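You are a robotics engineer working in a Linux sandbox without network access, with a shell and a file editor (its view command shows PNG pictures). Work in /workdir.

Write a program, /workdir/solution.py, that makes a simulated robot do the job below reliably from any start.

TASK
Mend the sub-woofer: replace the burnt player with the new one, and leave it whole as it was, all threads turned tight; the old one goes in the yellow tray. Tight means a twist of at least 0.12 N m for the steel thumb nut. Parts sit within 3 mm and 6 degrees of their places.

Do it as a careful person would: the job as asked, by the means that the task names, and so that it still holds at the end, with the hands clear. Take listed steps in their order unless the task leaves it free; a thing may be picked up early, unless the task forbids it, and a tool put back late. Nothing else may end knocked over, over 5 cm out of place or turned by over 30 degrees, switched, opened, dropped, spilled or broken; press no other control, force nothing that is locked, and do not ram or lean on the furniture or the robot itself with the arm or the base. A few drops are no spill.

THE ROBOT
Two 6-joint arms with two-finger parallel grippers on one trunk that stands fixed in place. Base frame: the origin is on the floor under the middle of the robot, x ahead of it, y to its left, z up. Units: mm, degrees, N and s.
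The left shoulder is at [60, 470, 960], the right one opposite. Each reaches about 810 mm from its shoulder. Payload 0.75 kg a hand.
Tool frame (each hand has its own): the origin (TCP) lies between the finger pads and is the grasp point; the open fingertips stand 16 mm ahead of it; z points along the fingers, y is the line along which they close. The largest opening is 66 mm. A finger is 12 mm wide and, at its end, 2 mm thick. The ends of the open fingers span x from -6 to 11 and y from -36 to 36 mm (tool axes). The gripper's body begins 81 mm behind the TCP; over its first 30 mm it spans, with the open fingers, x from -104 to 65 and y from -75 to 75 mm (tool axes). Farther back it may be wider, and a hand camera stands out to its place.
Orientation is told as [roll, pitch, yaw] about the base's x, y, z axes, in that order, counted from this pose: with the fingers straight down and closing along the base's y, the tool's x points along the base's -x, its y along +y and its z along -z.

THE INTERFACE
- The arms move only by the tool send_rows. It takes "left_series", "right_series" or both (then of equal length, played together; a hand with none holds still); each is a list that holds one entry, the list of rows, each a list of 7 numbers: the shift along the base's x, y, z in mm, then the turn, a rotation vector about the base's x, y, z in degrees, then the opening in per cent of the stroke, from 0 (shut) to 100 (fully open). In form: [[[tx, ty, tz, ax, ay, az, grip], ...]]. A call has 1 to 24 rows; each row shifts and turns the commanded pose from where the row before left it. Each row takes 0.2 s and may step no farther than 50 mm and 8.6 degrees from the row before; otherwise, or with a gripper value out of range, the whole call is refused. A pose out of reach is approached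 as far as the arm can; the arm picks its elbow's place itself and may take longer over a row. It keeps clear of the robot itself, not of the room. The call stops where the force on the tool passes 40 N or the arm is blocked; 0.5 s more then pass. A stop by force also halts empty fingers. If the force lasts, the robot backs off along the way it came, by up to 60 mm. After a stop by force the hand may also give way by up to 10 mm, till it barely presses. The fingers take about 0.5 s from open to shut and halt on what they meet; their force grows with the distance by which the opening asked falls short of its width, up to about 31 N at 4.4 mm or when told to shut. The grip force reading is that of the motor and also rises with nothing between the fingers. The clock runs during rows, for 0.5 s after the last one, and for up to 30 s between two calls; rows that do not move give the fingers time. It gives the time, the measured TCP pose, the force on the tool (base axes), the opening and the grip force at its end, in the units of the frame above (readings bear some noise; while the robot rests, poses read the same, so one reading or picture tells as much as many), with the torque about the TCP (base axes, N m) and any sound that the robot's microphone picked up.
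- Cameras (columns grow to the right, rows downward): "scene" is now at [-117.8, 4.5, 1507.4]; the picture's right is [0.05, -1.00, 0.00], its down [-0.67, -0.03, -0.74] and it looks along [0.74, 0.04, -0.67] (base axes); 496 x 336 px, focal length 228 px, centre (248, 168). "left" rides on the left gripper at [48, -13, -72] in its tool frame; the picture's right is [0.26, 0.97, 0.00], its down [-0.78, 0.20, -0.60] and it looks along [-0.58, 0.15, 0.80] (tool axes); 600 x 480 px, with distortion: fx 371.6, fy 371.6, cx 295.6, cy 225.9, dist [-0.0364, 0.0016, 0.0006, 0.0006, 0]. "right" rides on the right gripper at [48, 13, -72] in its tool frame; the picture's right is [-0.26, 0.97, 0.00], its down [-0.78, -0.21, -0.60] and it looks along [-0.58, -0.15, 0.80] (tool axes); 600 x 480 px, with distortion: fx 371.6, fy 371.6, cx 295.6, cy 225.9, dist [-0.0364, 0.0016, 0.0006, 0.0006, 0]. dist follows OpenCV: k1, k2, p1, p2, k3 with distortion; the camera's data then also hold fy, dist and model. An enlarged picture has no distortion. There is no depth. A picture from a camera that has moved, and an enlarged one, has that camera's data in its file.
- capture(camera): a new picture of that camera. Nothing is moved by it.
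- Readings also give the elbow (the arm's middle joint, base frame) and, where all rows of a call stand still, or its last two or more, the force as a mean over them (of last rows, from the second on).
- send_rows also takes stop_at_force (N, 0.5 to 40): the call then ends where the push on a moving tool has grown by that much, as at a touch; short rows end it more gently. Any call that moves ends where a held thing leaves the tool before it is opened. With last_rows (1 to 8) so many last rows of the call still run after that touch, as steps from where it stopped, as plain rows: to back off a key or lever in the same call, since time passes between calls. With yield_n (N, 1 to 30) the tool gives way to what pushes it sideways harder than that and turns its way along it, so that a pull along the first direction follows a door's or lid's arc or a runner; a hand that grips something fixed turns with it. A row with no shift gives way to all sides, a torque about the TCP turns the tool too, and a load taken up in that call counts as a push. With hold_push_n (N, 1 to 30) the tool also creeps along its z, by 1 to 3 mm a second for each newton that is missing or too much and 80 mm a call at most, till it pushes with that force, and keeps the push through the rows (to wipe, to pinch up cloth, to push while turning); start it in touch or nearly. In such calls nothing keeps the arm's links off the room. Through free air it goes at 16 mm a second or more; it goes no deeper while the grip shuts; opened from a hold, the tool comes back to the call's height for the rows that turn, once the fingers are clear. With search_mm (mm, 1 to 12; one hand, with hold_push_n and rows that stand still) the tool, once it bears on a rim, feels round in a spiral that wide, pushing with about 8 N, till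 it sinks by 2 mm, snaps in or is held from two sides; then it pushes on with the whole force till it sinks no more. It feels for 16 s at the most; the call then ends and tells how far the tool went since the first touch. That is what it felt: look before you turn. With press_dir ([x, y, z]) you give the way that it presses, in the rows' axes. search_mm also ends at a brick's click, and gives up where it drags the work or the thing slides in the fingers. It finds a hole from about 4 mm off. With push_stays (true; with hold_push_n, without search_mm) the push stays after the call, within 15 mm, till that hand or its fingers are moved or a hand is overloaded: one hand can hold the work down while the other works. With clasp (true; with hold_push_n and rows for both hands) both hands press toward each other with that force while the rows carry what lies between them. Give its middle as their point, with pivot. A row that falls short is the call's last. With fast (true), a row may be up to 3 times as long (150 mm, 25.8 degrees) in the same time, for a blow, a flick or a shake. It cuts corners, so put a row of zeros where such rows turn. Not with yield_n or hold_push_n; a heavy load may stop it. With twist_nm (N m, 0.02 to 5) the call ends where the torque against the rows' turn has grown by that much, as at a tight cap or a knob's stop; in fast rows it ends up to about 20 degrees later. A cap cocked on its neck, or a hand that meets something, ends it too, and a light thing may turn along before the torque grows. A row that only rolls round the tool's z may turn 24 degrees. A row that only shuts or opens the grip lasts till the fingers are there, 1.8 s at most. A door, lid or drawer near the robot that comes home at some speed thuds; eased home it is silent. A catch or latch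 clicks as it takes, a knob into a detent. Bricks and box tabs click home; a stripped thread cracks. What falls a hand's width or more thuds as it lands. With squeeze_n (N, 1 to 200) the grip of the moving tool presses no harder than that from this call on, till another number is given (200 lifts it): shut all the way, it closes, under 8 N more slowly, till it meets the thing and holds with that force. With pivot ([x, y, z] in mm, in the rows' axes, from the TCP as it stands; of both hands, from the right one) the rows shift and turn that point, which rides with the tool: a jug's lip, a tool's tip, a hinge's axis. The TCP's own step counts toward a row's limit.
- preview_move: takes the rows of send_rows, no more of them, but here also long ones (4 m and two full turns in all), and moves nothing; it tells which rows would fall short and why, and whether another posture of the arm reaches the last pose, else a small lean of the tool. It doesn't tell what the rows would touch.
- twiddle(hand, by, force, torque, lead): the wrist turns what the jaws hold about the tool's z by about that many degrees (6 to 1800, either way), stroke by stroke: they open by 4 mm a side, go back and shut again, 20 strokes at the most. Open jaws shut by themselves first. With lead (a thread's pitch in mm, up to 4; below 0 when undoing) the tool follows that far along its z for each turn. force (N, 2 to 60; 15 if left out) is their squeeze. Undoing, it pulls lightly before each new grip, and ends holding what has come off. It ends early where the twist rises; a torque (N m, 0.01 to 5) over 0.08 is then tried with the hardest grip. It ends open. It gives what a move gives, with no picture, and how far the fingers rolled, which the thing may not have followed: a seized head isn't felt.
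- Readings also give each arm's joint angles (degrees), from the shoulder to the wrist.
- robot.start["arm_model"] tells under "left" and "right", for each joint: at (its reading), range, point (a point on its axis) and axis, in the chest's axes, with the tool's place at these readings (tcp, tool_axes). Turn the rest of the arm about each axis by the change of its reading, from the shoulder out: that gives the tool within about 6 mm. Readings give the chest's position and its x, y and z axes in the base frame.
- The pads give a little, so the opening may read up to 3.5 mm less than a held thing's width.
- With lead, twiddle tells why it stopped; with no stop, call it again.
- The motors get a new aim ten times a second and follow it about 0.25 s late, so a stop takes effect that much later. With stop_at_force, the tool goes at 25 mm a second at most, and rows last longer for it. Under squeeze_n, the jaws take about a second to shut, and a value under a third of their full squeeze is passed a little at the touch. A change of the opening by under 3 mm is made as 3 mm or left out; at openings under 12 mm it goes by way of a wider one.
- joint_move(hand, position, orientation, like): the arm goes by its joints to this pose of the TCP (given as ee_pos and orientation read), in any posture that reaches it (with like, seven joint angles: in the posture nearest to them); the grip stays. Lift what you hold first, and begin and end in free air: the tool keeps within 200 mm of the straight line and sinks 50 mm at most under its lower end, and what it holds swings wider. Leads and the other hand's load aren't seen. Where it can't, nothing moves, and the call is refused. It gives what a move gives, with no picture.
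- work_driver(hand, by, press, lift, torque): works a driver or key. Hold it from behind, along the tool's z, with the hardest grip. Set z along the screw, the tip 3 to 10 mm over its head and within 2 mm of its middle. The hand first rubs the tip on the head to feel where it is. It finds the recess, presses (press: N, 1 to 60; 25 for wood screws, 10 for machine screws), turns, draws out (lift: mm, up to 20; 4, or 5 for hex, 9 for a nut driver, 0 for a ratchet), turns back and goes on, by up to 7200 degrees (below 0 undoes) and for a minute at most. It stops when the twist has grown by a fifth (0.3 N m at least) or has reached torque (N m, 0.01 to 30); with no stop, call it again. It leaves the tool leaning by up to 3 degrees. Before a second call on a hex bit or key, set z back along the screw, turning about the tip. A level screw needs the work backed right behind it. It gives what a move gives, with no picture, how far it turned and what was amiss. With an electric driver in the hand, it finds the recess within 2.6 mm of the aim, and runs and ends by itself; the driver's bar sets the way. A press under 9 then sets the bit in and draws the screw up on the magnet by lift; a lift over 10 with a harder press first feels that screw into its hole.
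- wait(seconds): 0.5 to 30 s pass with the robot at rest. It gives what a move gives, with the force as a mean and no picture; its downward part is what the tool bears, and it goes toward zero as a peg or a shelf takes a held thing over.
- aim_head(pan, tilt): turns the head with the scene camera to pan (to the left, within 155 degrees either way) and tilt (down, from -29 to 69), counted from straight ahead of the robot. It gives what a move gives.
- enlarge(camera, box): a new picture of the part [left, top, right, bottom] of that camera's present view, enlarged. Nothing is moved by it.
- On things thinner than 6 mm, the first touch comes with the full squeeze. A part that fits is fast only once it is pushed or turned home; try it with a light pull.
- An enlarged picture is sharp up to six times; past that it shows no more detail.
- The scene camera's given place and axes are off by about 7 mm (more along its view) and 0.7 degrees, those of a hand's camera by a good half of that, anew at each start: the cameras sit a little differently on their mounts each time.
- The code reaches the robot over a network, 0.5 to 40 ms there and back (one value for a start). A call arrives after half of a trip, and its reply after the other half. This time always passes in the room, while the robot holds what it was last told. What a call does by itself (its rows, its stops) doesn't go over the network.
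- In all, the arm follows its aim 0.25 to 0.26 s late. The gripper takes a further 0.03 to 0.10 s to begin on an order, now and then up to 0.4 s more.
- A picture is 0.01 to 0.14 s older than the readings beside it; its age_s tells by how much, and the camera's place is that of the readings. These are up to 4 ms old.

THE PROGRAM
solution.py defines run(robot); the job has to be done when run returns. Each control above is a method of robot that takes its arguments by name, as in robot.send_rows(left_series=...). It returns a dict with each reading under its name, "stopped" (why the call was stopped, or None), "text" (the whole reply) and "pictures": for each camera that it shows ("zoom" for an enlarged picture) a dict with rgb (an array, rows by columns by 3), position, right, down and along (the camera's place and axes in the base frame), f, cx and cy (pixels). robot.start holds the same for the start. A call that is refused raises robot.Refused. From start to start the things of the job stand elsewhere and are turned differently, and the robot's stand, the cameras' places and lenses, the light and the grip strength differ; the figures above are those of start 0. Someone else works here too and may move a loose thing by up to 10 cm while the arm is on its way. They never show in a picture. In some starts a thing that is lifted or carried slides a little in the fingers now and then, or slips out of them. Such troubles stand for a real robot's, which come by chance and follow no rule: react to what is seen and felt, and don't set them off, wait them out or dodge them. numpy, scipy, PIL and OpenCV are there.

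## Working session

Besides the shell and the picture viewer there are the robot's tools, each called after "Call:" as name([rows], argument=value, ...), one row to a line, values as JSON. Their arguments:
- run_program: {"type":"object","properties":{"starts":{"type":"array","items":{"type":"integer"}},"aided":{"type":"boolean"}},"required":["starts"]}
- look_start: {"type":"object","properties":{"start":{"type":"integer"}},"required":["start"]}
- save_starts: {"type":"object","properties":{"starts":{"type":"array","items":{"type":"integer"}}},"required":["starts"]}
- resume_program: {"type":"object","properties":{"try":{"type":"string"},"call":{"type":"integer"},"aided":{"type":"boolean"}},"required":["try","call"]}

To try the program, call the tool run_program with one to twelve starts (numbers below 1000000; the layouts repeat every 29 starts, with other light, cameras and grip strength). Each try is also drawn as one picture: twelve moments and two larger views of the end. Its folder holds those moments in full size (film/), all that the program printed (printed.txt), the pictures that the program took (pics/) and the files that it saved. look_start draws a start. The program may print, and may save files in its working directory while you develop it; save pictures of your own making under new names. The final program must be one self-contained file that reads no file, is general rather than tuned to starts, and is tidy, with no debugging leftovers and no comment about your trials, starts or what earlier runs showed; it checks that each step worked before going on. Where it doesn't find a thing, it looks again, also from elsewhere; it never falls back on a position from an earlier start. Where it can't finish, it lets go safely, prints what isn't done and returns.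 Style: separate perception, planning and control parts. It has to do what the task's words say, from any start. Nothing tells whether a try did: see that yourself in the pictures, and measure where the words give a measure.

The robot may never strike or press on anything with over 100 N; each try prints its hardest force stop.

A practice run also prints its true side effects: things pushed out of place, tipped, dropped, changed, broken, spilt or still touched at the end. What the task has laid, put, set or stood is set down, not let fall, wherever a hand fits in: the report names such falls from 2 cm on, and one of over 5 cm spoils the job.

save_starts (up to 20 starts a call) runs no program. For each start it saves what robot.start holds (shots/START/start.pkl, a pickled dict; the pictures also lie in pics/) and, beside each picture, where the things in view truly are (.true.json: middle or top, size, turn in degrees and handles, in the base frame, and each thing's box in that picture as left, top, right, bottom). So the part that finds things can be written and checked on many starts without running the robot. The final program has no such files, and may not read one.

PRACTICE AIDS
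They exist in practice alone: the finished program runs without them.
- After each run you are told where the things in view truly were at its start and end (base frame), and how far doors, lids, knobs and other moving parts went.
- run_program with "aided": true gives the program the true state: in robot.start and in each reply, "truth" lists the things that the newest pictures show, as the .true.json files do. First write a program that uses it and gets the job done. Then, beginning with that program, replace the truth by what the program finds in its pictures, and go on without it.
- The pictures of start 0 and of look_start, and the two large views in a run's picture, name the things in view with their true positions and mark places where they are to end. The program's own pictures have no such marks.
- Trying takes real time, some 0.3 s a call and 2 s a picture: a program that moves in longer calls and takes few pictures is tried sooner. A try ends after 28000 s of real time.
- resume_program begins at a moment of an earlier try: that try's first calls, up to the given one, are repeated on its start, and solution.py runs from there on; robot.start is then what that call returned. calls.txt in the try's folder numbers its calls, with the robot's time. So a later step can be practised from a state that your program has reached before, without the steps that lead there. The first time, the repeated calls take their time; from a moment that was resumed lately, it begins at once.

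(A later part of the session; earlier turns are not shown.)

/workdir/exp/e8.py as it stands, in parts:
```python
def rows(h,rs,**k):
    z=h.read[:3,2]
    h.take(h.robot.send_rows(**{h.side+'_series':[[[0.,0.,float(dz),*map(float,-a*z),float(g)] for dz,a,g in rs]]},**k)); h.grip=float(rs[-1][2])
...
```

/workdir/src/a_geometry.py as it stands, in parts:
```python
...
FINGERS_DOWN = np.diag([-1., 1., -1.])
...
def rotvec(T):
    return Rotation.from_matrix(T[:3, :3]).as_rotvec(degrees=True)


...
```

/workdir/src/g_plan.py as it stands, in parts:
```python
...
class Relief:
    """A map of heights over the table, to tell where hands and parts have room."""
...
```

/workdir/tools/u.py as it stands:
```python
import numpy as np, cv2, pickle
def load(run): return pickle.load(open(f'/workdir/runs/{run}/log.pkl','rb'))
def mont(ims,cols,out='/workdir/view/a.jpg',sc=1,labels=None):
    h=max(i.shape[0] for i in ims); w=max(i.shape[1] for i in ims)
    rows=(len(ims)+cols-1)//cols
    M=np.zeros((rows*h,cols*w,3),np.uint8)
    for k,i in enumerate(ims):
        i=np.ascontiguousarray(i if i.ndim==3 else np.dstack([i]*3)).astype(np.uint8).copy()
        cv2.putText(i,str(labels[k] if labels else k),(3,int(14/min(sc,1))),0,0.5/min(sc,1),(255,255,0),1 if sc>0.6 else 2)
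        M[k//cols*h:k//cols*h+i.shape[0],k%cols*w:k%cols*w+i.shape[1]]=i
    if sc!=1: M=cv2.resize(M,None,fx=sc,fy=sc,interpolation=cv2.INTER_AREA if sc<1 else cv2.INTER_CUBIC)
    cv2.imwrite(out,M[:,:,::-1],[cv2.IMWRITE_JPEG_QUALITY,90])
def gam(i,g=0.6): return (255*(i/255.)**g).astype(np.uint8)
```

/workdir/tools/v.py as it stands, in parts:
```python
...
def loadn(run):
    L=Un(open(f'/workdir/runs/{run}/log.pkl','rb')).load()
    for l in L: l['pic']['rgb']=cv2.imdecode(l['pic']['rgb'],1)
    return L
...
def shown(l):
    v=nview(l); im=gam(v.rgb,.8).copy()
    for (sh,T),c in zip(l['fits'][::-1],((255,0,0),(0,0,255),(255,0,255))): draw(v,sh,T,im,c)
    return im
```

```bash
cd /workdir
cat > tools/rows.sh <<'E'
#!/bin/bash
# rows.sh run from to
awk -v a=$2 -v b=$3 '$1>=a&&$1<=b' /workdir/runs/$1/rows.txt | sed 's/ [0-9.]* \([lr]\) [0-9]* \[[^]]*\]/ \1/; s/Tz [^ ]* //; s/  */ /g; s/\[ /[/g' | cut -c1-${4:-125}
E
chmod +x tools/rows.sh; tools/rows.sh 035_start1 103 113; echo; tools/rows.sh 035_start5 172 182; echo; tools/rows.sh 035_start10 87 94; echo; tools/rows.sh 035_start14 109 118; echo;  tools/rows.sh 035_start17 154 161; echo; tools/rows.sh 035_start3 148 156;echo; tools/rows.sh 035_start11 57 61; grep -h "pull (1[26]" runs/035_*/full.txt | cut -c10-60 | sort | uniq | grep True
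```

```text
103 l tip [-74.1 37.9 147.1] F [2.1 -3.5 5.7] w 16.9 lag [1.1 -1.8 5.6 -0.5 -0.4 -0. ]
104 l tip [-74.2 37.9 147.1] F [-0.1 -0.2 -1. ] w 16.9 lag [1.5 -2.3 8.6 -0.6 -0.4 -0. ]
105 l tip [-74.2 37.9 147.1] F [0.4 -0.2 -6.7] w 16.9 lag [2.3 -3.3 11.6 -1. -0.6 -0. ]
106 l tip [-74.3 37.9 147.1] F [-2.5 3.1 -10.9] w 16.9 lag [3.1 -4.3 14.6 -1.4 -0.8 -0. ]
107 l tip [-74.3 37.8 147.1] F [-0.7 0.6 -11.6] w 16.9 lag [3.9 -5.2 17.6 -1.8 -1. -0. ]
108 l tip [-73.6 38.5 147.3] F [-3.5 8.3 -16.9] w 16.9 lag [3.9 -6.9 20.4 -2.3 -1.4 -0. ]
109 l tip [-73.2 38.5 148.3] F [-4.2 6.6 -17.8] w 16.9 lag [3.9 -8.2 22.4 -2.7 -1.4 -0. ]
110 l tip [-73.1 38.4 148.5] F [-1.8 4.5 -16.4] w 16.9 lag [3.8 -9.2 25.2 -2.9 -1.5 -0.1]
111 l tip [-72.9 36.9 149.3] F [-2. 5.4 -18.6] w 16.9 lag [3.4 -9.2 27.4 -3.1 -1.7 -0.2]
112 l tip [-71.3 36.1 151.6] F [0.2 2.9 -20.1] w 16.9 lag [1.4 -9. 28.1 -3.1 -1.7 -0.4]
113 l tip [-74.4 37.2 146.8] F [0.3 -0.5 -3.6] w 16.9 lag [4.2 -2.3 10.5 -0.8 -0.5 0.2]

173 l tip [62.1 -2.1 143.3] F [-5.1 6.4 -2.5] w 57.5 lag [1.3 -1.2 7.5 -0.6 -0.6 0. ]
174 l tip [62.1 -2.1 143.3] F [-10.9 10.5 -8.2] w 57.5 lag [1.5 -1.3 10.5 -1. -0.8 -0. ]
175 l tip [62. -2.1 143.3] F [1.5 -0.9 -3.8] w 57.5 lag [2.1 -1.8 13.5 -1.3 -1.1 -0. ]
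176 l tip [62. -2.2 143.3] F [-6.4 6.6 -9.5] w 57.5 lag [2.7 -2.1 16.5 -1.5 -1.3 -0. ]
177 l tip [62. -2.2 143.4] F [-12.5 13.7 -15.7] w 57.5 lag [3.3 -2.5 19.4 -1.8 -1.6 -0. ]
178 l tip [61.9 -2.3 143.6] F [-13.4 13.5 -17.5] w 57.5 lag [4. -2.8 22.2 -2.1 -1.9 -0. ]
179 l tip [61.3 -2.5 144.2] F [-14.1 13.8 -18.4] w 57.5 lag [5.1 -2.9 24.6 -2.4 -2.2 -0. ]
180 l tip [61. -2.5 144.6] F [-13.9 14.2 -19.1] w 57.5 lag [6.3 -3. 27.2 -2.6 -2.5 -0. ]
181 l tip [59.7 -5.1 147.9] F [-16. 15. -20.] w 57.5 lag [8.7 -0.6 26.9 -2.8 -2.6 0.7]
182 l tip [62.4 -2.4 144.5] F [-4.2 5.9 -5.4] w 57.5 lag [-1.5 -3.8 10.9 -0.8 -0.8 -0.7]

87 l tip [-73.8 37.4 146.7] F [-2.2 2.3 -18.3] w 17.0 lag [7.5 -8.4 25.9 -3. -2.2 -0.2]
88 l tip [-74. 36.2 147.1] F [-0.6 -1.1 -16.3] w 17.0 lag [8.5 -8.2 28.4 -3.2 -2.3 -0.1]
89 l tip [-73.9 36. 147.5] F [-1.5 0.7 -19.2] w 17.0 lag [9.2 -8. 31. -3.5 -2.6 -0.1]
90 l tip [-72.7 35.8 149.2] F [1.4 -4.4 -19.4] w 17.0 lag [8.8 -7.9 32.3 -3.6 -2.9 -0.1]
91 l tip [-72.5 35.8 149.7] F [3.3 -4.6 -20.7] w 17.0 lag [8.3 -7.4 34.9 -3.7 -3.1 -0.1]
92 l tip [-72.2 35.5 149.8] F [5.4 -6.9 -22.7] w 17.0 lag [7.9 -7. 37.7 -4. -3.2 -0.1]
93 l tip [-70.4 33.3 157.5] F [1.9 -1.9 7.7] w 17.0 lag [0.1 -0.1 -2.3 0.4 0.5 -0.2] heard: pop
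94 l tip [-70.1 33. 157.6] F [1.9 -2.1 0.7] w 32.9 lag [-0.2 0.2 -2.4 0.5 0.6 -0.1]

109 l tip [-39.1 38.1 148.2] F [-8.8 6.8 -14.2] w 17.0 lag [6.7 -4.2 17.6 -1.5 -2.2 -0.1]
110 l tip [-39.1 37.6 148.6] F [-12.3 7.2 -17. ] w 17.0 lag [7.9 -4.5 20.2 -1.8 -2.7 -0.1]
111 l tip [-39.1 36.1 149.8] F [-10.7 6.1 -16.4] w 17.0 lag [8.9 -3.4 22. -1.9 -3. -0. ]
112 l tip [-39. 35.9 149.9] F [-7.5 4.4 -15.3] w 17.0 lag [9.6 -2.7 24.9 -2. -3.2 -0. ]
113 l tip [-39. 35.9 150.1] F [-2.3 2. -15.6] w 17.0 lag [10.6 -2.4 27.7 -2.2 -3.7 -0.1]
114 l tip [-37.6 37.5 150.3] F [-2.4 1.2 -16.1] w 17.0 lag [10.4 -3.8 30.4 -2.6 -3.9 -0.2]
115 l tip [-36.2 36.6 150.6] F [4.1 -3. -15.7] w 17.0 lag [9.3 -3.5 33.1 -2.5 -3.9 -0.2]
116 l tip [-36.2 36.6 150.9] F [0. -0.2 -21. ] w 17.0 lag [9.4 -3.5 35.8 -2.8 -4.1 -0.2]
117 l tip [-35.9 36.1 151.3] F [8.6 -5.7 -19. ] w 17.0 lag [9. -3.1 38.3 -2.8 -4.6 -0.2]
118 l tip [-35.3 39.6 148.3] F [-1.3 2.8 1.2] w 17.0 lag [1.9 -5. 9.1 -0.8 -1.1 -0.5]

154 l tip [61.8 -1.7 142.9] F [-1.5 1.9 -4.9] w 57.6 lag [2.8 -2.4 12.6 -0.9 -1.1 0. ]
155 l tip [61.7 -1.7 143. ] F [-9.8 7.4 -13.5] w 57.6 lag [3.7 -3. 15.5 -1.2 -1.5 0. ]
156 l tip [61.6 -1.8 143. ] F [-10.5 8.3 -13.4] w 57.6 lag [4.5 -3.5 18.5 -1.4 -1.8 0. ]
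157 l tip [61.7 -1.9 143.2] F [-3.9 4.1 -13.8] w 57.6 lag [5.3 -4. 21.3 -1.7 -2.3 0. ]
158 l tip [61.5 -1.8 143.9] F [-13.2 10.1 -18.5] w 57.6 lag [6.3 -4.6 23.6 -1.9 -2.7 0.1]
159 l tip [60.9 -3.8 145.8] F [-10.1 7.4 -17.8] w 57.6 lag [7.7 -3. 24.7 -2. -2.9 0.7]
160 l tip [59.9 -4. 147.7] F [-13.9 10. -19.9] w 57.6 lag [9.4 -2. 25.8 -2.2 -3.2 0.8]
161 l tip [61.2 -2.5 145.7] F [1.5 -0.7 -6.4] w 57.6 lag [0.2 -2.9 8.7 -0.6 -0.9 -0.4]

148 l tip [62. -1.8 142.8] F [-6.8 5.6 -8.5] w 57.4 lag [4.2 -3.3 15.8 -1.5 -1.6 -0. ]
149 l tip [62. -1.7 142.9] F [-6.3 5.9 -9.9] w 57.4 lag [5.1 -4. 18.7 -1.8 -1.9 -0. ]
150 l tip [61.9 -1.7 142.9] F [-11.6 9.1 -15.4] w 57.4 lag [6.1 -4.8 21.7 -2.1 -2.2 -0. ]
151 l tip [61.9 -1.8 143. ] F [-9.8 8.5 -16.8] w 57.4 lag [7. -5.4 24.6 -2.4 -2.5 0.1]
152 l tip [63.2 -3.3 146.4] F [-5.4 4.9 -9.4] w 57.4 lag [6.8 -4.7 24.1 -2.4 -2.6 0.1] heard: pop
153 l tip [64.3 -4.9 151.6] F [1. -1.8 -6.8] w 57.4 lag [5.1 -2.2 21.8 -1.9 -1.9 0.4]
154 l tip [64.1 -4.9 157.1] F [-0.4 -0.6 -5. ] w 57.4 lag [3.6 -0.7 19.2 -1.6 -1.6 0.5]
155 l tip [64.4 -4.9 163.9] F [0.6 -0.7 0.3] w 0.0 lag [0. 0. 0. -1.1 -1.8 0.1] stopped in row 2 (left hand): the held thing 
156 l tip [64.8 -6.3 173.9] F [-8.9 6.4 -1.2] w 0.0 lag [1.2 -0.1 -2.8 -0.9 -1.5 0.4]

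57 l tip [63.2 -1.8 145.7] F [9.4 -5.4 1.6] w 66.0 lag [0.4 0.6 -1.2 0.1 0.2 0. ]
58 l tip [64.5 -1.5 146.8] F [8.1 -4.7 1.8] w 66.0 lag [-0.7 0.2 -2. 0.1 0.2 -0.1]
59 l tip [63.9 -1.3 144.2] F [7.8 -4.5 2.1] w 66.0 lag [0.2 0.1 0.2 -0. -0.1 -0. ]
60 l tip [63.8 -2.1 144.3] F [3.7 -1.8 0.8] w 0.0 lag [0.1 0.8 -0.1 -0.1 0.2 -0. ]
61 l tip [63.6 -1.9 144.4] F [-0.1 0.3 -0.2] w 65.7 lag [0.3 0.6 -0.1 -0.3 0.1 -0. ]
   pull (12, 14) True Fmin -3.4 w 19.7
   pull (12, 14) True Fmin -4.9 w 19.7
   pull (12, 32) True Fmin -10.1 w 17.0
   pull (12, 32) True Fmin -11.5 w 17.1
   pull (12, 32) True Fmin -13.2 w 17.0
   pull (12, 32) True Fmin -13.9 w 16.8
   pull (12, 32) True Fmin -14.6 w 16.8
   pull (12, 32) True Fmin -20.3 w 16.8
   pull (12, 32) True Fmin -23.4 w 17.1
   pull (12, 32) True Fmin -6.8 w 17.1
   pull (12, 32) True Fmin -8.1 w 17.0
   pull (12, 32) True Fmin -8.8 w 17.0
   pull (16, 32) True Fmin -5.4 w 57.4
```

```bash
cd /workdir
grep -A12 "STEP 1 " runs/035_start11/full.txt | cut -c1-120; tools/rows.sh 035_start11 50 56; python3 - <<'E'
exec(open('/workdir/tools/v.py').read())
L=loadn('035_start11'); l=[l for l in L if l['tag']=='1:left'][0]
print(rotvec(l['tool'][:3,:3]@FINGERS_DOWN), l['tool'][:3,:3].round(2))
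ims=[shown(l)]
class U2(pickle.Unpickler):
    def persistent_load(s,i): return globals().get(i)
for r in ('035_start11','035_start12'):
    job=U2(open(f'runs/{r}/state1.pkl','rb')).load()[0]
    h=Relief(job.bench).heights; ims.append(cv2.applyColorMap((np.sqrt(h/160)*255).astype(np.uint8),cv2.COLORMAP_VIRIDIS)[::-1,::-1].transpose(1,0,2)[:,:600,::-1])
f=cv2.imread('runs/035_start11/film.png')[...,::-1]; ims.append(cv2.resize(f[600:900,100:500],(600,450)))
mont(ims,2)
E
```

```text
  51   97 STEP 1 bring the sub-woofer within reach
  53  106   sight m0.57 n227 [-2.1  1.6  0.7 -0.1]
  59  120   settle 6 [0.  0.2 0.2] [-0.2 -0.3  0. ] slack 25
  61  122   ** MISHAP the sub-woofer is not where it was expected ['make_room', 'slide', 'grasp']
  69  137   ** MISHAP the sub-woofer is not where it was expected ['make_room', 'slide', 'grasp']
  77  151   ** MISHAP the sub-woofer is not where it was expected ['make_room', 'slide', 'grasp']
  85  165   ** MISHAP the sub-woofer is not where it was expected ['make_room', 'slide', 'grasp']
  97  190   settle 7 [-1.   1.6 -5.1] [-0.2 -0.6  0.2] slack 21
  99  192   ** MISHAP the sub-woofer is not where it was expected ['make_room', 'slide', 'grasp']
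 109  213   settle 5 [-0.4  0.6  0.5] [-0.3 -0.8  0.1] slack 23
 111  215   ** MISHAP the sub-woofer is not where it was expected ['make_room', 'slide', 'grasp']
52 l tip [63. 1.3 165.6] F [3.5 -2.2 2.9] w 66.0 lag [0.5 -2.3 6.4 -0.2 -0.2 -0.1]
54 l tip [63.9 -2.6 145.6] F [2.4 -1.3 2.6] w 66.0 lag [0.5 1.1 -1.1 0.1 0.2 0. ]
55 l tip [63.6 0.1 141.6] F [5.5 -3. 2.6] w 66.0 lag [0.3 -1.1 3.2 -0.2 -0.3 -0. ]
56 l tip [63.1 -1.7 138.1] F [10.6 -6.2 1.3] w 66.0 lag [0.7 0.6 6.3 -0.3 -0.5 0.2]
[ -2.68780867  -8.83446377 -31.16867606] [[-0.84  0.52  0.13]
 [ 0.51  0.85 -0.09]
 [-0.16 -0.   -0.99]]
```

View /workdir/view/a.jpg

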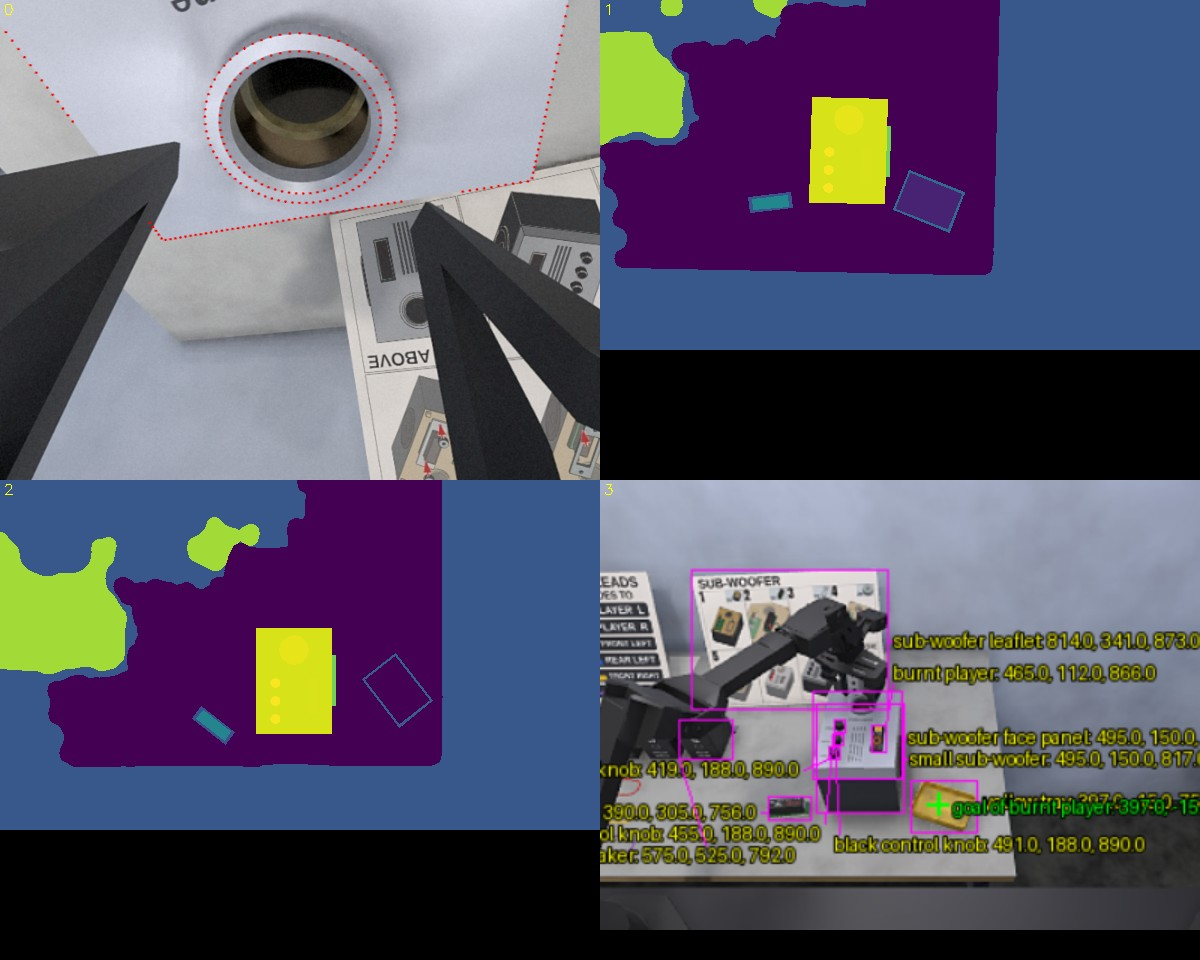

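```bash
cd /workdir && ls && wc -l src/* && cat mk.sh
```

```text
__pycache__
dev.py
exp
mk.sh
old
pics
runs
shots
solution.py
src
start0
tools
view
vis0.py
   94 src/a_geometry.py
  346 src/b_vision.py
  130 src/c_shapes.py
   99 src/d_world.py
  133 src/e_model.py
   50 src/f_ground.py
  239 src/g_plan.py
  235 src/h_hand.py
  225 src/i_eyes.py
  215 src/j_skills.py
  159 src/k_job.py
 1925 total
#!/bin/bash
# mk.sh exp_file|- [run step]: dev build, resuming before that step.  mk.sh final: plain build
cd /workdir
if [ "$1" = final ]; then cat src/*.py | sed -e :a -e '/^\n*$/{$d;N;ba' -e '}' > solution.py; else
cat src/*.py exp/common.py > solution.py; [ "$1" != - ] && cat $1 >> solution.py
if [ -n "$2" ]; then python3 -c "import zlib;print('STATE=',zlib.compress(open('runs/$2/state$3.pkl','rb').read()))" >> solution.py; grep -E "STEP $3 |END" $(ls runs/$2/full.txt runs/$2/printed.txt 2>/dev/null| head -1) | head -1; fi; fi
python3 -m py_compile solution.py
```

```bash
cd /workdir && cat src/a_geometry.py src/c_shapes.py src/d_world.py src/f_ground.py
```

```text
from contextlib import suppress

import cv2
import numpy as np
from scipy.spatial.transform import Rotation

# ======================================================================================
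# Geometry: poses are 4 x 4 matrices, lengths are in mm and angles in degrees
# ======================================================================================

UP = np.array([0., 0., 1.])
FINGERS_DOWN = np.diag([-1., 1., -1.])


def pose(rotation=None, place=(0, 0, 0)):
    T = np.eye(4)
    T[:3, 3] = place
    if rotation is not None:
        T[:3, :3] = rotation
    return T


def shift(x=0., y=0., z=0.):
    return pose(None, (x, y, z))


def turn(vector):
    return cv2.Rodrigues(np.radians(np.asarray(vector, float)))[0]


def spin(angle):
    return pose(turn(angle * UP))


def motion(six):
    return pose(turn(six[3:6]), six[:3])


def inv(T):
    return pose(T[:3, :3].T, -T[:3, :3].T @ T[:3, 3])


def apply(T, points):
    return np.asarray(points, float) @ T[:3, :3].T + T[:3, 3]


def rotvec(T):
    return Rotation.from_matrix(T[:3, :3]).as_rotvec(degrees=True)


def gap(goal, now):
    """The shift and the turn, in world axes, that take one pose to the other."""
    return np.r_[goal[:3, 3] - now[:3, 3], rotvec(goal[:3, :3] @ now[:3, :3].T)]


def moved(T, six):
    """The pose shifted, and turned about its own origin, in world axes."""
    return pose(turn(six[3:]) @ T[:3, :3], T[:3, 3] + six[:3])


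def norm(vector):
    return float(np.linalg.norm(vector))


def unit(vectors):
    vectors = np.asarray(vectors, float)
    return vectors / np.maximum(np.linalg.norm(vectors, axis=-1, keepdims=True), 1e-9)


def wrap(angle, period=360.):
    return (angle + period / 2) % period - period / 2


def heading(T):
    return float(np.degrees(np.arctan2(T[1, 0], T[0, 0])))


def tilt(T):
    return float(np.degrees(np.arccos(np.clip(T[2, 2], -1, 1))))


def level(T):
    return shift(*T[:3, 3]) @ spin(heading(T))


def grid(*axes):
    return np.stack(np.meshgrid(*axes, indexing="ij"), -1).reshape(-1, len(axes)).astype(float)


def ring(radius, count):
    angles = np.linspace(0, 2 * np.pi, count, endpoint=False)
    return radius * np.c_[np.cos(angles), np.sin(angles)]


# ======================================================================================
# Perception: what the things look like. Each has its origin in the middle of its underside
# and its x along its length; in the sub-woofer, x points to the bass port.
# ======================================================================================

TIP = 16.  # from the TCP to the fingertips
DECK = 110.  # the board under the face panel
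SHAFTS = [(-76., 38.), (-40., 38.), (-4., 38.)]
STUDS = [(-83., -38.), (23., -38.)]
CRADLE = (-30., -38.)
PORT = (62., 0.)


def finger_shape(opening, grown=0.):
    shape = Shape(.8)
    for side in (-1, 1):
        y = opening / 2 - .09
        front, rear, outer = np.array([[7.2, side * y, TIP], [-2.6, side * y, TIP - .19], [7.2, side * (y + 2.06), TIP]])
        for start, end in ((rear, rear + 40 * np.array([-.358, side * .1, -1])), (front, rear),
                           (outer + 30 * np.array([.202, side * .438, -1]), outer)):
            inset = .5 * unit(end - start)
            shape.line(start + inset, end - inset, -side)
        normals = np.array([[0, 0, 1], [1, 0, .202], [-1, 0, .358], [0, -side, -.1], [0, side, .438], [0, 0, -1]])
        shape.hull(normals, (normals * [front, front, rear, front, outer, -80 * UP]).sum(1) + grown)
        y0, y1 = sorted((side * (y + 4), side * (y + 30)))
        shape.block(0, 28, y0, y1, -70, -36)
    return shape


def cabinet_shape():
    shape = Shape(2.)
    shape.rect(-104.6, 104.6, -74.6, 74.6, DECK)
    shape.block(-104.5, 104.5, -74.5, 74.5, 0, DECK)
    shape.block(-50, 50, -83, -74.5, 10, 100)
    shape.rect(-90.1, 13.4, 15.6, 61.8, 111.3, -1)
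    shape.circle(*PORT, 116.5, 20.4, -1)
    shape.post(*PORT, DECK, 116.5, 24)
    for x, y in SHAFTS:
        shape.circle(x, y, 125.8, 8, 1)
        shape.post(x, y, DECK, 125.8, 8)
        shape.post(x, y, 135, 153, 3, -1)
    for x, y in STUDS:
        shape.post(x, y, 112, 133, 2.4, 0)
    for x, y in grid((-97, 97), (-67, 67)):
        shape.block(x - 4.5, x + 4.5, y - 4.5, y + 4.5, DECK, 117.5)
    ribs = Shape(2.)
    for x, y, dx, dy in ((0, 17.1, 42, 1.5), (0, -17.1, 42, 1.5), (44.15, 0, 1.5, 15), (-44.15, 0, 1.5, 15)):
        ribs.rect(x - dx, x + dx, y - dy, y + dy, 0, -1)
        ribs.block(x - dx, x + dx, y - dy, y + dy, 0, 4)
    return shape.join(ribs, (*CRADLE, DECK))


def panel_shape():
    shape = Shape(2.5)
    shape.rect(-105, 105, -75, 75, 32)
    shape.block(-105, 105, -75, 75, -1, 32)
    for y in (12, 5, -2, -9):
        shape.rect(-90, 0, y - 2.5, y, 32, -1)
    shape.rect(-67.5, 7.5, -50.5, -25.5, 32, -1)
    for x, y in SHAFTS:
        shape.circle(x, y, 32, 5, -1)
    shape.circle(*PORT, 40, 29)
    shape.circle(*PORT, 40, 24.5)
    shape.post(*PORT, 32, 40, 29)
    shape.paint(GREY, grid((-97, 20, 97), (-65, 20, 65)), 32)
    return shape


def knob_shape():
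    shape = Shape(1.2)
    shape.circle(0, 0, 15, 8)
    shape.circle(0, 0, 13.7, 8.9)
    shape.circle(0, 0, 0, 8.9, -1)
    shape.post(0, 0, 0, 13.7, 8.9, -1)
    shape.post(0, 0, 13.7, 15, 8)
    shape.paint(DARK, ring(5.5, 8), 15)
    return shape


def nut_shape():
    shape = Shape(1.)
    shape.circle(0, 0, 12, 10.6)
    shape.circle(0, 0, 3, 10.6)
    shape.circle(0, 0, 12, 2.75)
    shape.post(0, 0, 0, 12, 10.6)
    shape.paint(GREY, ring(6.5, 8), 12)
    return shape


def frame_shape():
    shape = Shape(2.)
    shape.rect(-63, 63, -19, 19, 4.5)
    shape.rect(-37.5, 37.5, -12.3, 12.3, 4.5)
    for side in (-1, 1):
        shape.circle(53 * side, 0, 4.5, 3.6)
        shape.block(-63, 63, *sorted((12.3 * side, 19 * side)), 0, 4.5)
        shape.block(*sorted((37.5 * side, 63 * side)), -19, 19, 0, 4.5)
    return shape


def player_shape(new):
    shape = Shape(1.5)
    shape.rect(-34.9, 34.9, -10.6, 10.6, 33)
    shape.block(-34.9, 34.9, -10.6, 10.6, 9, 33)
    shape.rect(-42, 42, -15, 15, 9)
    shape.block(-42, 42, -15, 15, 0, 9)
    shape.paint(GREEN, np.r_[grid((-30, -10, 10, 30), (-13, 13)), grid((-39, 39), (-8, 8))], 9)
    for x in (-27.4, -19.5, -11.6, -3.7) if new else (-27.4,):
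        shape.rect(x - 3.1, x + 3.1, -8.3, -3.7, 33, 1)
    if new:
        shape.rect(5.8, 21.2, 1.3, 7.5, 33, 1)
        shape.rect(7.2, 19.8, 2.7, 6.1, 33, -1)
        shape.paint(DARK, [(-32, 4), (-14, -2), (2, 6), (2, 0), (2, -6), (25, 3), (31, 3), (28, 7)], 33)
    else:
        shape.circle(-7.3, .6, 33, 9.5, 1)
        shape.rect(17.7, 35.5, -6, 6, 33, 1)
    return shape


def tray_shape():
    shape = Shape(3.)
    shape.rect(-60, 60, -42.5, 42.5, 21.5)
    shape.block(-60, 60, -42.5, 42.5, 0, 4)
    for side in (-1, 1):
        shape.block(-60, 60, *sorted((39.5 * side, 42.5 * side)), 0, 21.5)
        shape.block(*sorted((57 * side, 60 * side)), -42.5, 42.5, 0, 21.5)
    shape.paint(YELLOW, grid((-45, -15, 15, 45), (-30, 30)), 14)
    return shape


# ======================================================================================
# The world as it is believed to be
# ======================================================================================

class Mishap(Exception):
    """A step did not go as expected."""


class Lost(Mishap):
    """A thing is not where it was believed to be."""

    def __init__(self, part):
        super().__init__(f"the {part.name} is not where it was expected")
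        self.part = part


class Part:
    """A loose thing, where it is, and how it is handled.

    It stands on the table or rides on a carrier: the sub-woofer or a hand. `hold` is the place
    of the fingertips on it, `width` the opening read there, `closings` the headings of the hand,
    `leans` its leans about the closing line. It meets its mates `depth` above its `seat`."""

    def __init__(self, name, shape, seat=(0, 0, 0), hold=(0, 0, 0), width=0., depth=0.,
                 closings=(0, 180), leans=(0,), period=360):
        self.name, self.shape, self.seat = name, shape, shift(*seat)
        self.hold, self.width, self.depth = np.array(hold, float), width, depth
        self.closings, self.leans = closings, leans
        self.period = period  # it looks the same after this turn; 0 if it is round
        corners = np.concatenate(shape.corners)
        self.half, self.height = np.abs(corners[:, :2]).max(0), corners[:, 2].max()
        self.gape = min(width + 16, 66.)
        self.carrier, self.local, self.seated = None, None, False
        self.gripped = None  # its pose in the tool when the fingers last shut on it

    @property
    def pose(self):
        return self.local if self.carrier is None else self.carrier.pose @ self.local

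    def place(self, T, carrier=None):
        self.local = T if carrier is None else inv(carrier.pose) @ T
        self.carrier, self.seated = carrier, False


class Woofer(Part):
    """The cabinet. Its place is part of the calibration, as the arms are gauged against it."""

    def __init__(self, calibration):
        super().__init__("sub-woofer", cabinet_shape(), hold=(*PORT, 143.3), width=57.4,
                         closings=range(0, 360, 10), leans=range(-45, 46, 5))
        self.calibration = calibration

    @property
    def pose(self):
        return self.calibration.box()


class Bench:
    """All the things of the job."""

    def __init__(self, calibration):
        self.woofer = Woofer(calibration)
        self.knobs = [Part(f"knob {n + 1}", knob_shape(), (*at, 143), (0, 0, 4), 17.1, 11, period=0)
                      for n, at in enumerate(SHAFTS)]
        self.panel = Part("face panel", panel_shape(), (0, 0, DECK), (*PORT, 33.3), 57.4, 15, (90, 270))
        self.nuts = [Part(f"thumb nut {n + 1}", nut_shape(), (*at, 125), (0, 0, 4), 19.4, 11, period=0)
                     for n, at in enumerate(STUDS)]
        self.frame = Part("clamp frame", frame_shape(), (*CRADLE, 119), (0, 0, .8), 36.8, 24, period=180)
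        self.old, self.new = (Part(name, player_shape(new), (*CRADLE, DECK), (0, 0, 16), 20.9, 4,
                                   leans=range(-50, 51, 10))
                              for name, new in (("burnt player", False), ("new player", True)))
        self.tray = Part("yellow tray", tray_shape(), period=180)
        self.parts = [*self.knobs, self.panel, *self.nuts, self.frame, self.old]
        for part in self.parts:
            self.seat(part)
        self.parts += [self.new, self.tray]
        self.ground = None  # a map of the table and of what else stands on it

    @property
    def table(self):
        return self.woofer.pose[2, 3]

    def seat(self, part):
        part.carrier, part.local, part.seated = self.woofer, part.seat, True

    def assembly(self):
        """The cabinet with the parts that are in their seats, as one shape."""
        shape = Shape(2.).join(self.woofer.shape, (0, 0, 0))
        for part in self.parts:
            if part.seated:
                shape.join(part.shape, part.local[:3, 3])
        return shape

    def resting(self, but=None):
        """The things whose place is known and that no hand holds."""
        return [thing for thing in (self.woofer, *self.parts) if thing is not but and thing.pose is not None
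                and (thing.carrier is None or thing.carrier is self.woofer and but is not self.woofer)]


# ======================================================================================
# Perception: the table
# ======================================================================================

MAP_X, MAP_Y, MAP_CELL = (100, 800), (-640, 640), 2.
LOW, TALL = 12., 120.  # heights given to what is beside the bare table, and to what stands on it


def map_cells(points):
    cells = np.round((points[..., :2] - (MAP_X[0], MAP_Y[0])) / MAP_CELL)
    return np.clip(cells, 0, np.r_[np.diff(MAP_X), np.diff(MAP_Y)] / MAP_CELL - 1).astype(np.int32)


def disc(radius):
    return cv2.getStructuringElement(cv2.MORPH_ELLIPSE, (2 * int(radius / MAP_CELL) + 1,) * 2)


def cleaned(mask, gaps, specks):
    """The mask with gaps filled and specks removed, each up to that radius."""
    filled = cv2.morphologyEx(mask.astype(np.uint8), cv2.MORPH_CLOSE, disc(gaps))
    return cv2.morphologyEx(filled, cv2.MORPH_OPEN, disc(specks))


def ground_map(view, things, table):
    """A map that is 0 on bare table. What the known things hide is taken to be bare."""
    rgb, seen = view.overhead(np.arange(*MAP_X, MAP_CELL), np.arange(*MAP_Y, MAP_CELL), table)
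    eye, known = view.pose[:3, 3], np.zeros(seen.shape, np.uint8)
    for thing in things:
        corners = apply(thing.pose, np.concatenate(thing.shape.corners))
        behind = eye + (corners - eye) * (eye[2] - table) / (eye[2] - corners[:, 2:])
        cv2.fillConvexPoly(known, cv2.convexHull(map_cells(behind)), 1)
    known = cv2.dilate(known, disc(16))

    shades = np.log(cv2.GaussianBlur(rgb.astype(np.float32), (0, 0), 1) + 10)
    plain = seen & (np.hypot(*gradients(shades, .6)).max(-1) < .025) & (known == 0)
    beside = plain & (cv2.dilate(known, disc(30)) > 0)
    unlike = shades - np.median(shades[beside], 0)
    alike = seen & (np.ptp(unlike, axis=-1) < .07) & (np.abs(unlike.mean(-1)) < .45)
    _, labels = cv2.connectedComponents(cleaned(plain & alike | known, 2, 18))
    bare = (labels == np.bincount(labels[labels > 0]).argmax()).astype(np.uint8)

    top = cv2.fillConvexPoly(np.zeros_like(bare), cv2.convexHull(cv2.findNonZero(bare)), 1)
    soft = np.abs(shades - cv2.GaussianBlur(shades, (0, 0), 2)).max(-1) < .04
    shadows = top & cv2.dilate(known, disc(60)) & soft & seen
    bare = cleaned(bare | shadows, 2, 18)
    flat = bare | cleaned(alike, 8, 40)
    standing = cleaned(np.maximum.accumulate(flat, axis=0) - flat, 0, 16)
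    return np.select([bare > 0, standing > 0], [0, TALL], LOW).astype(np.float32)
```

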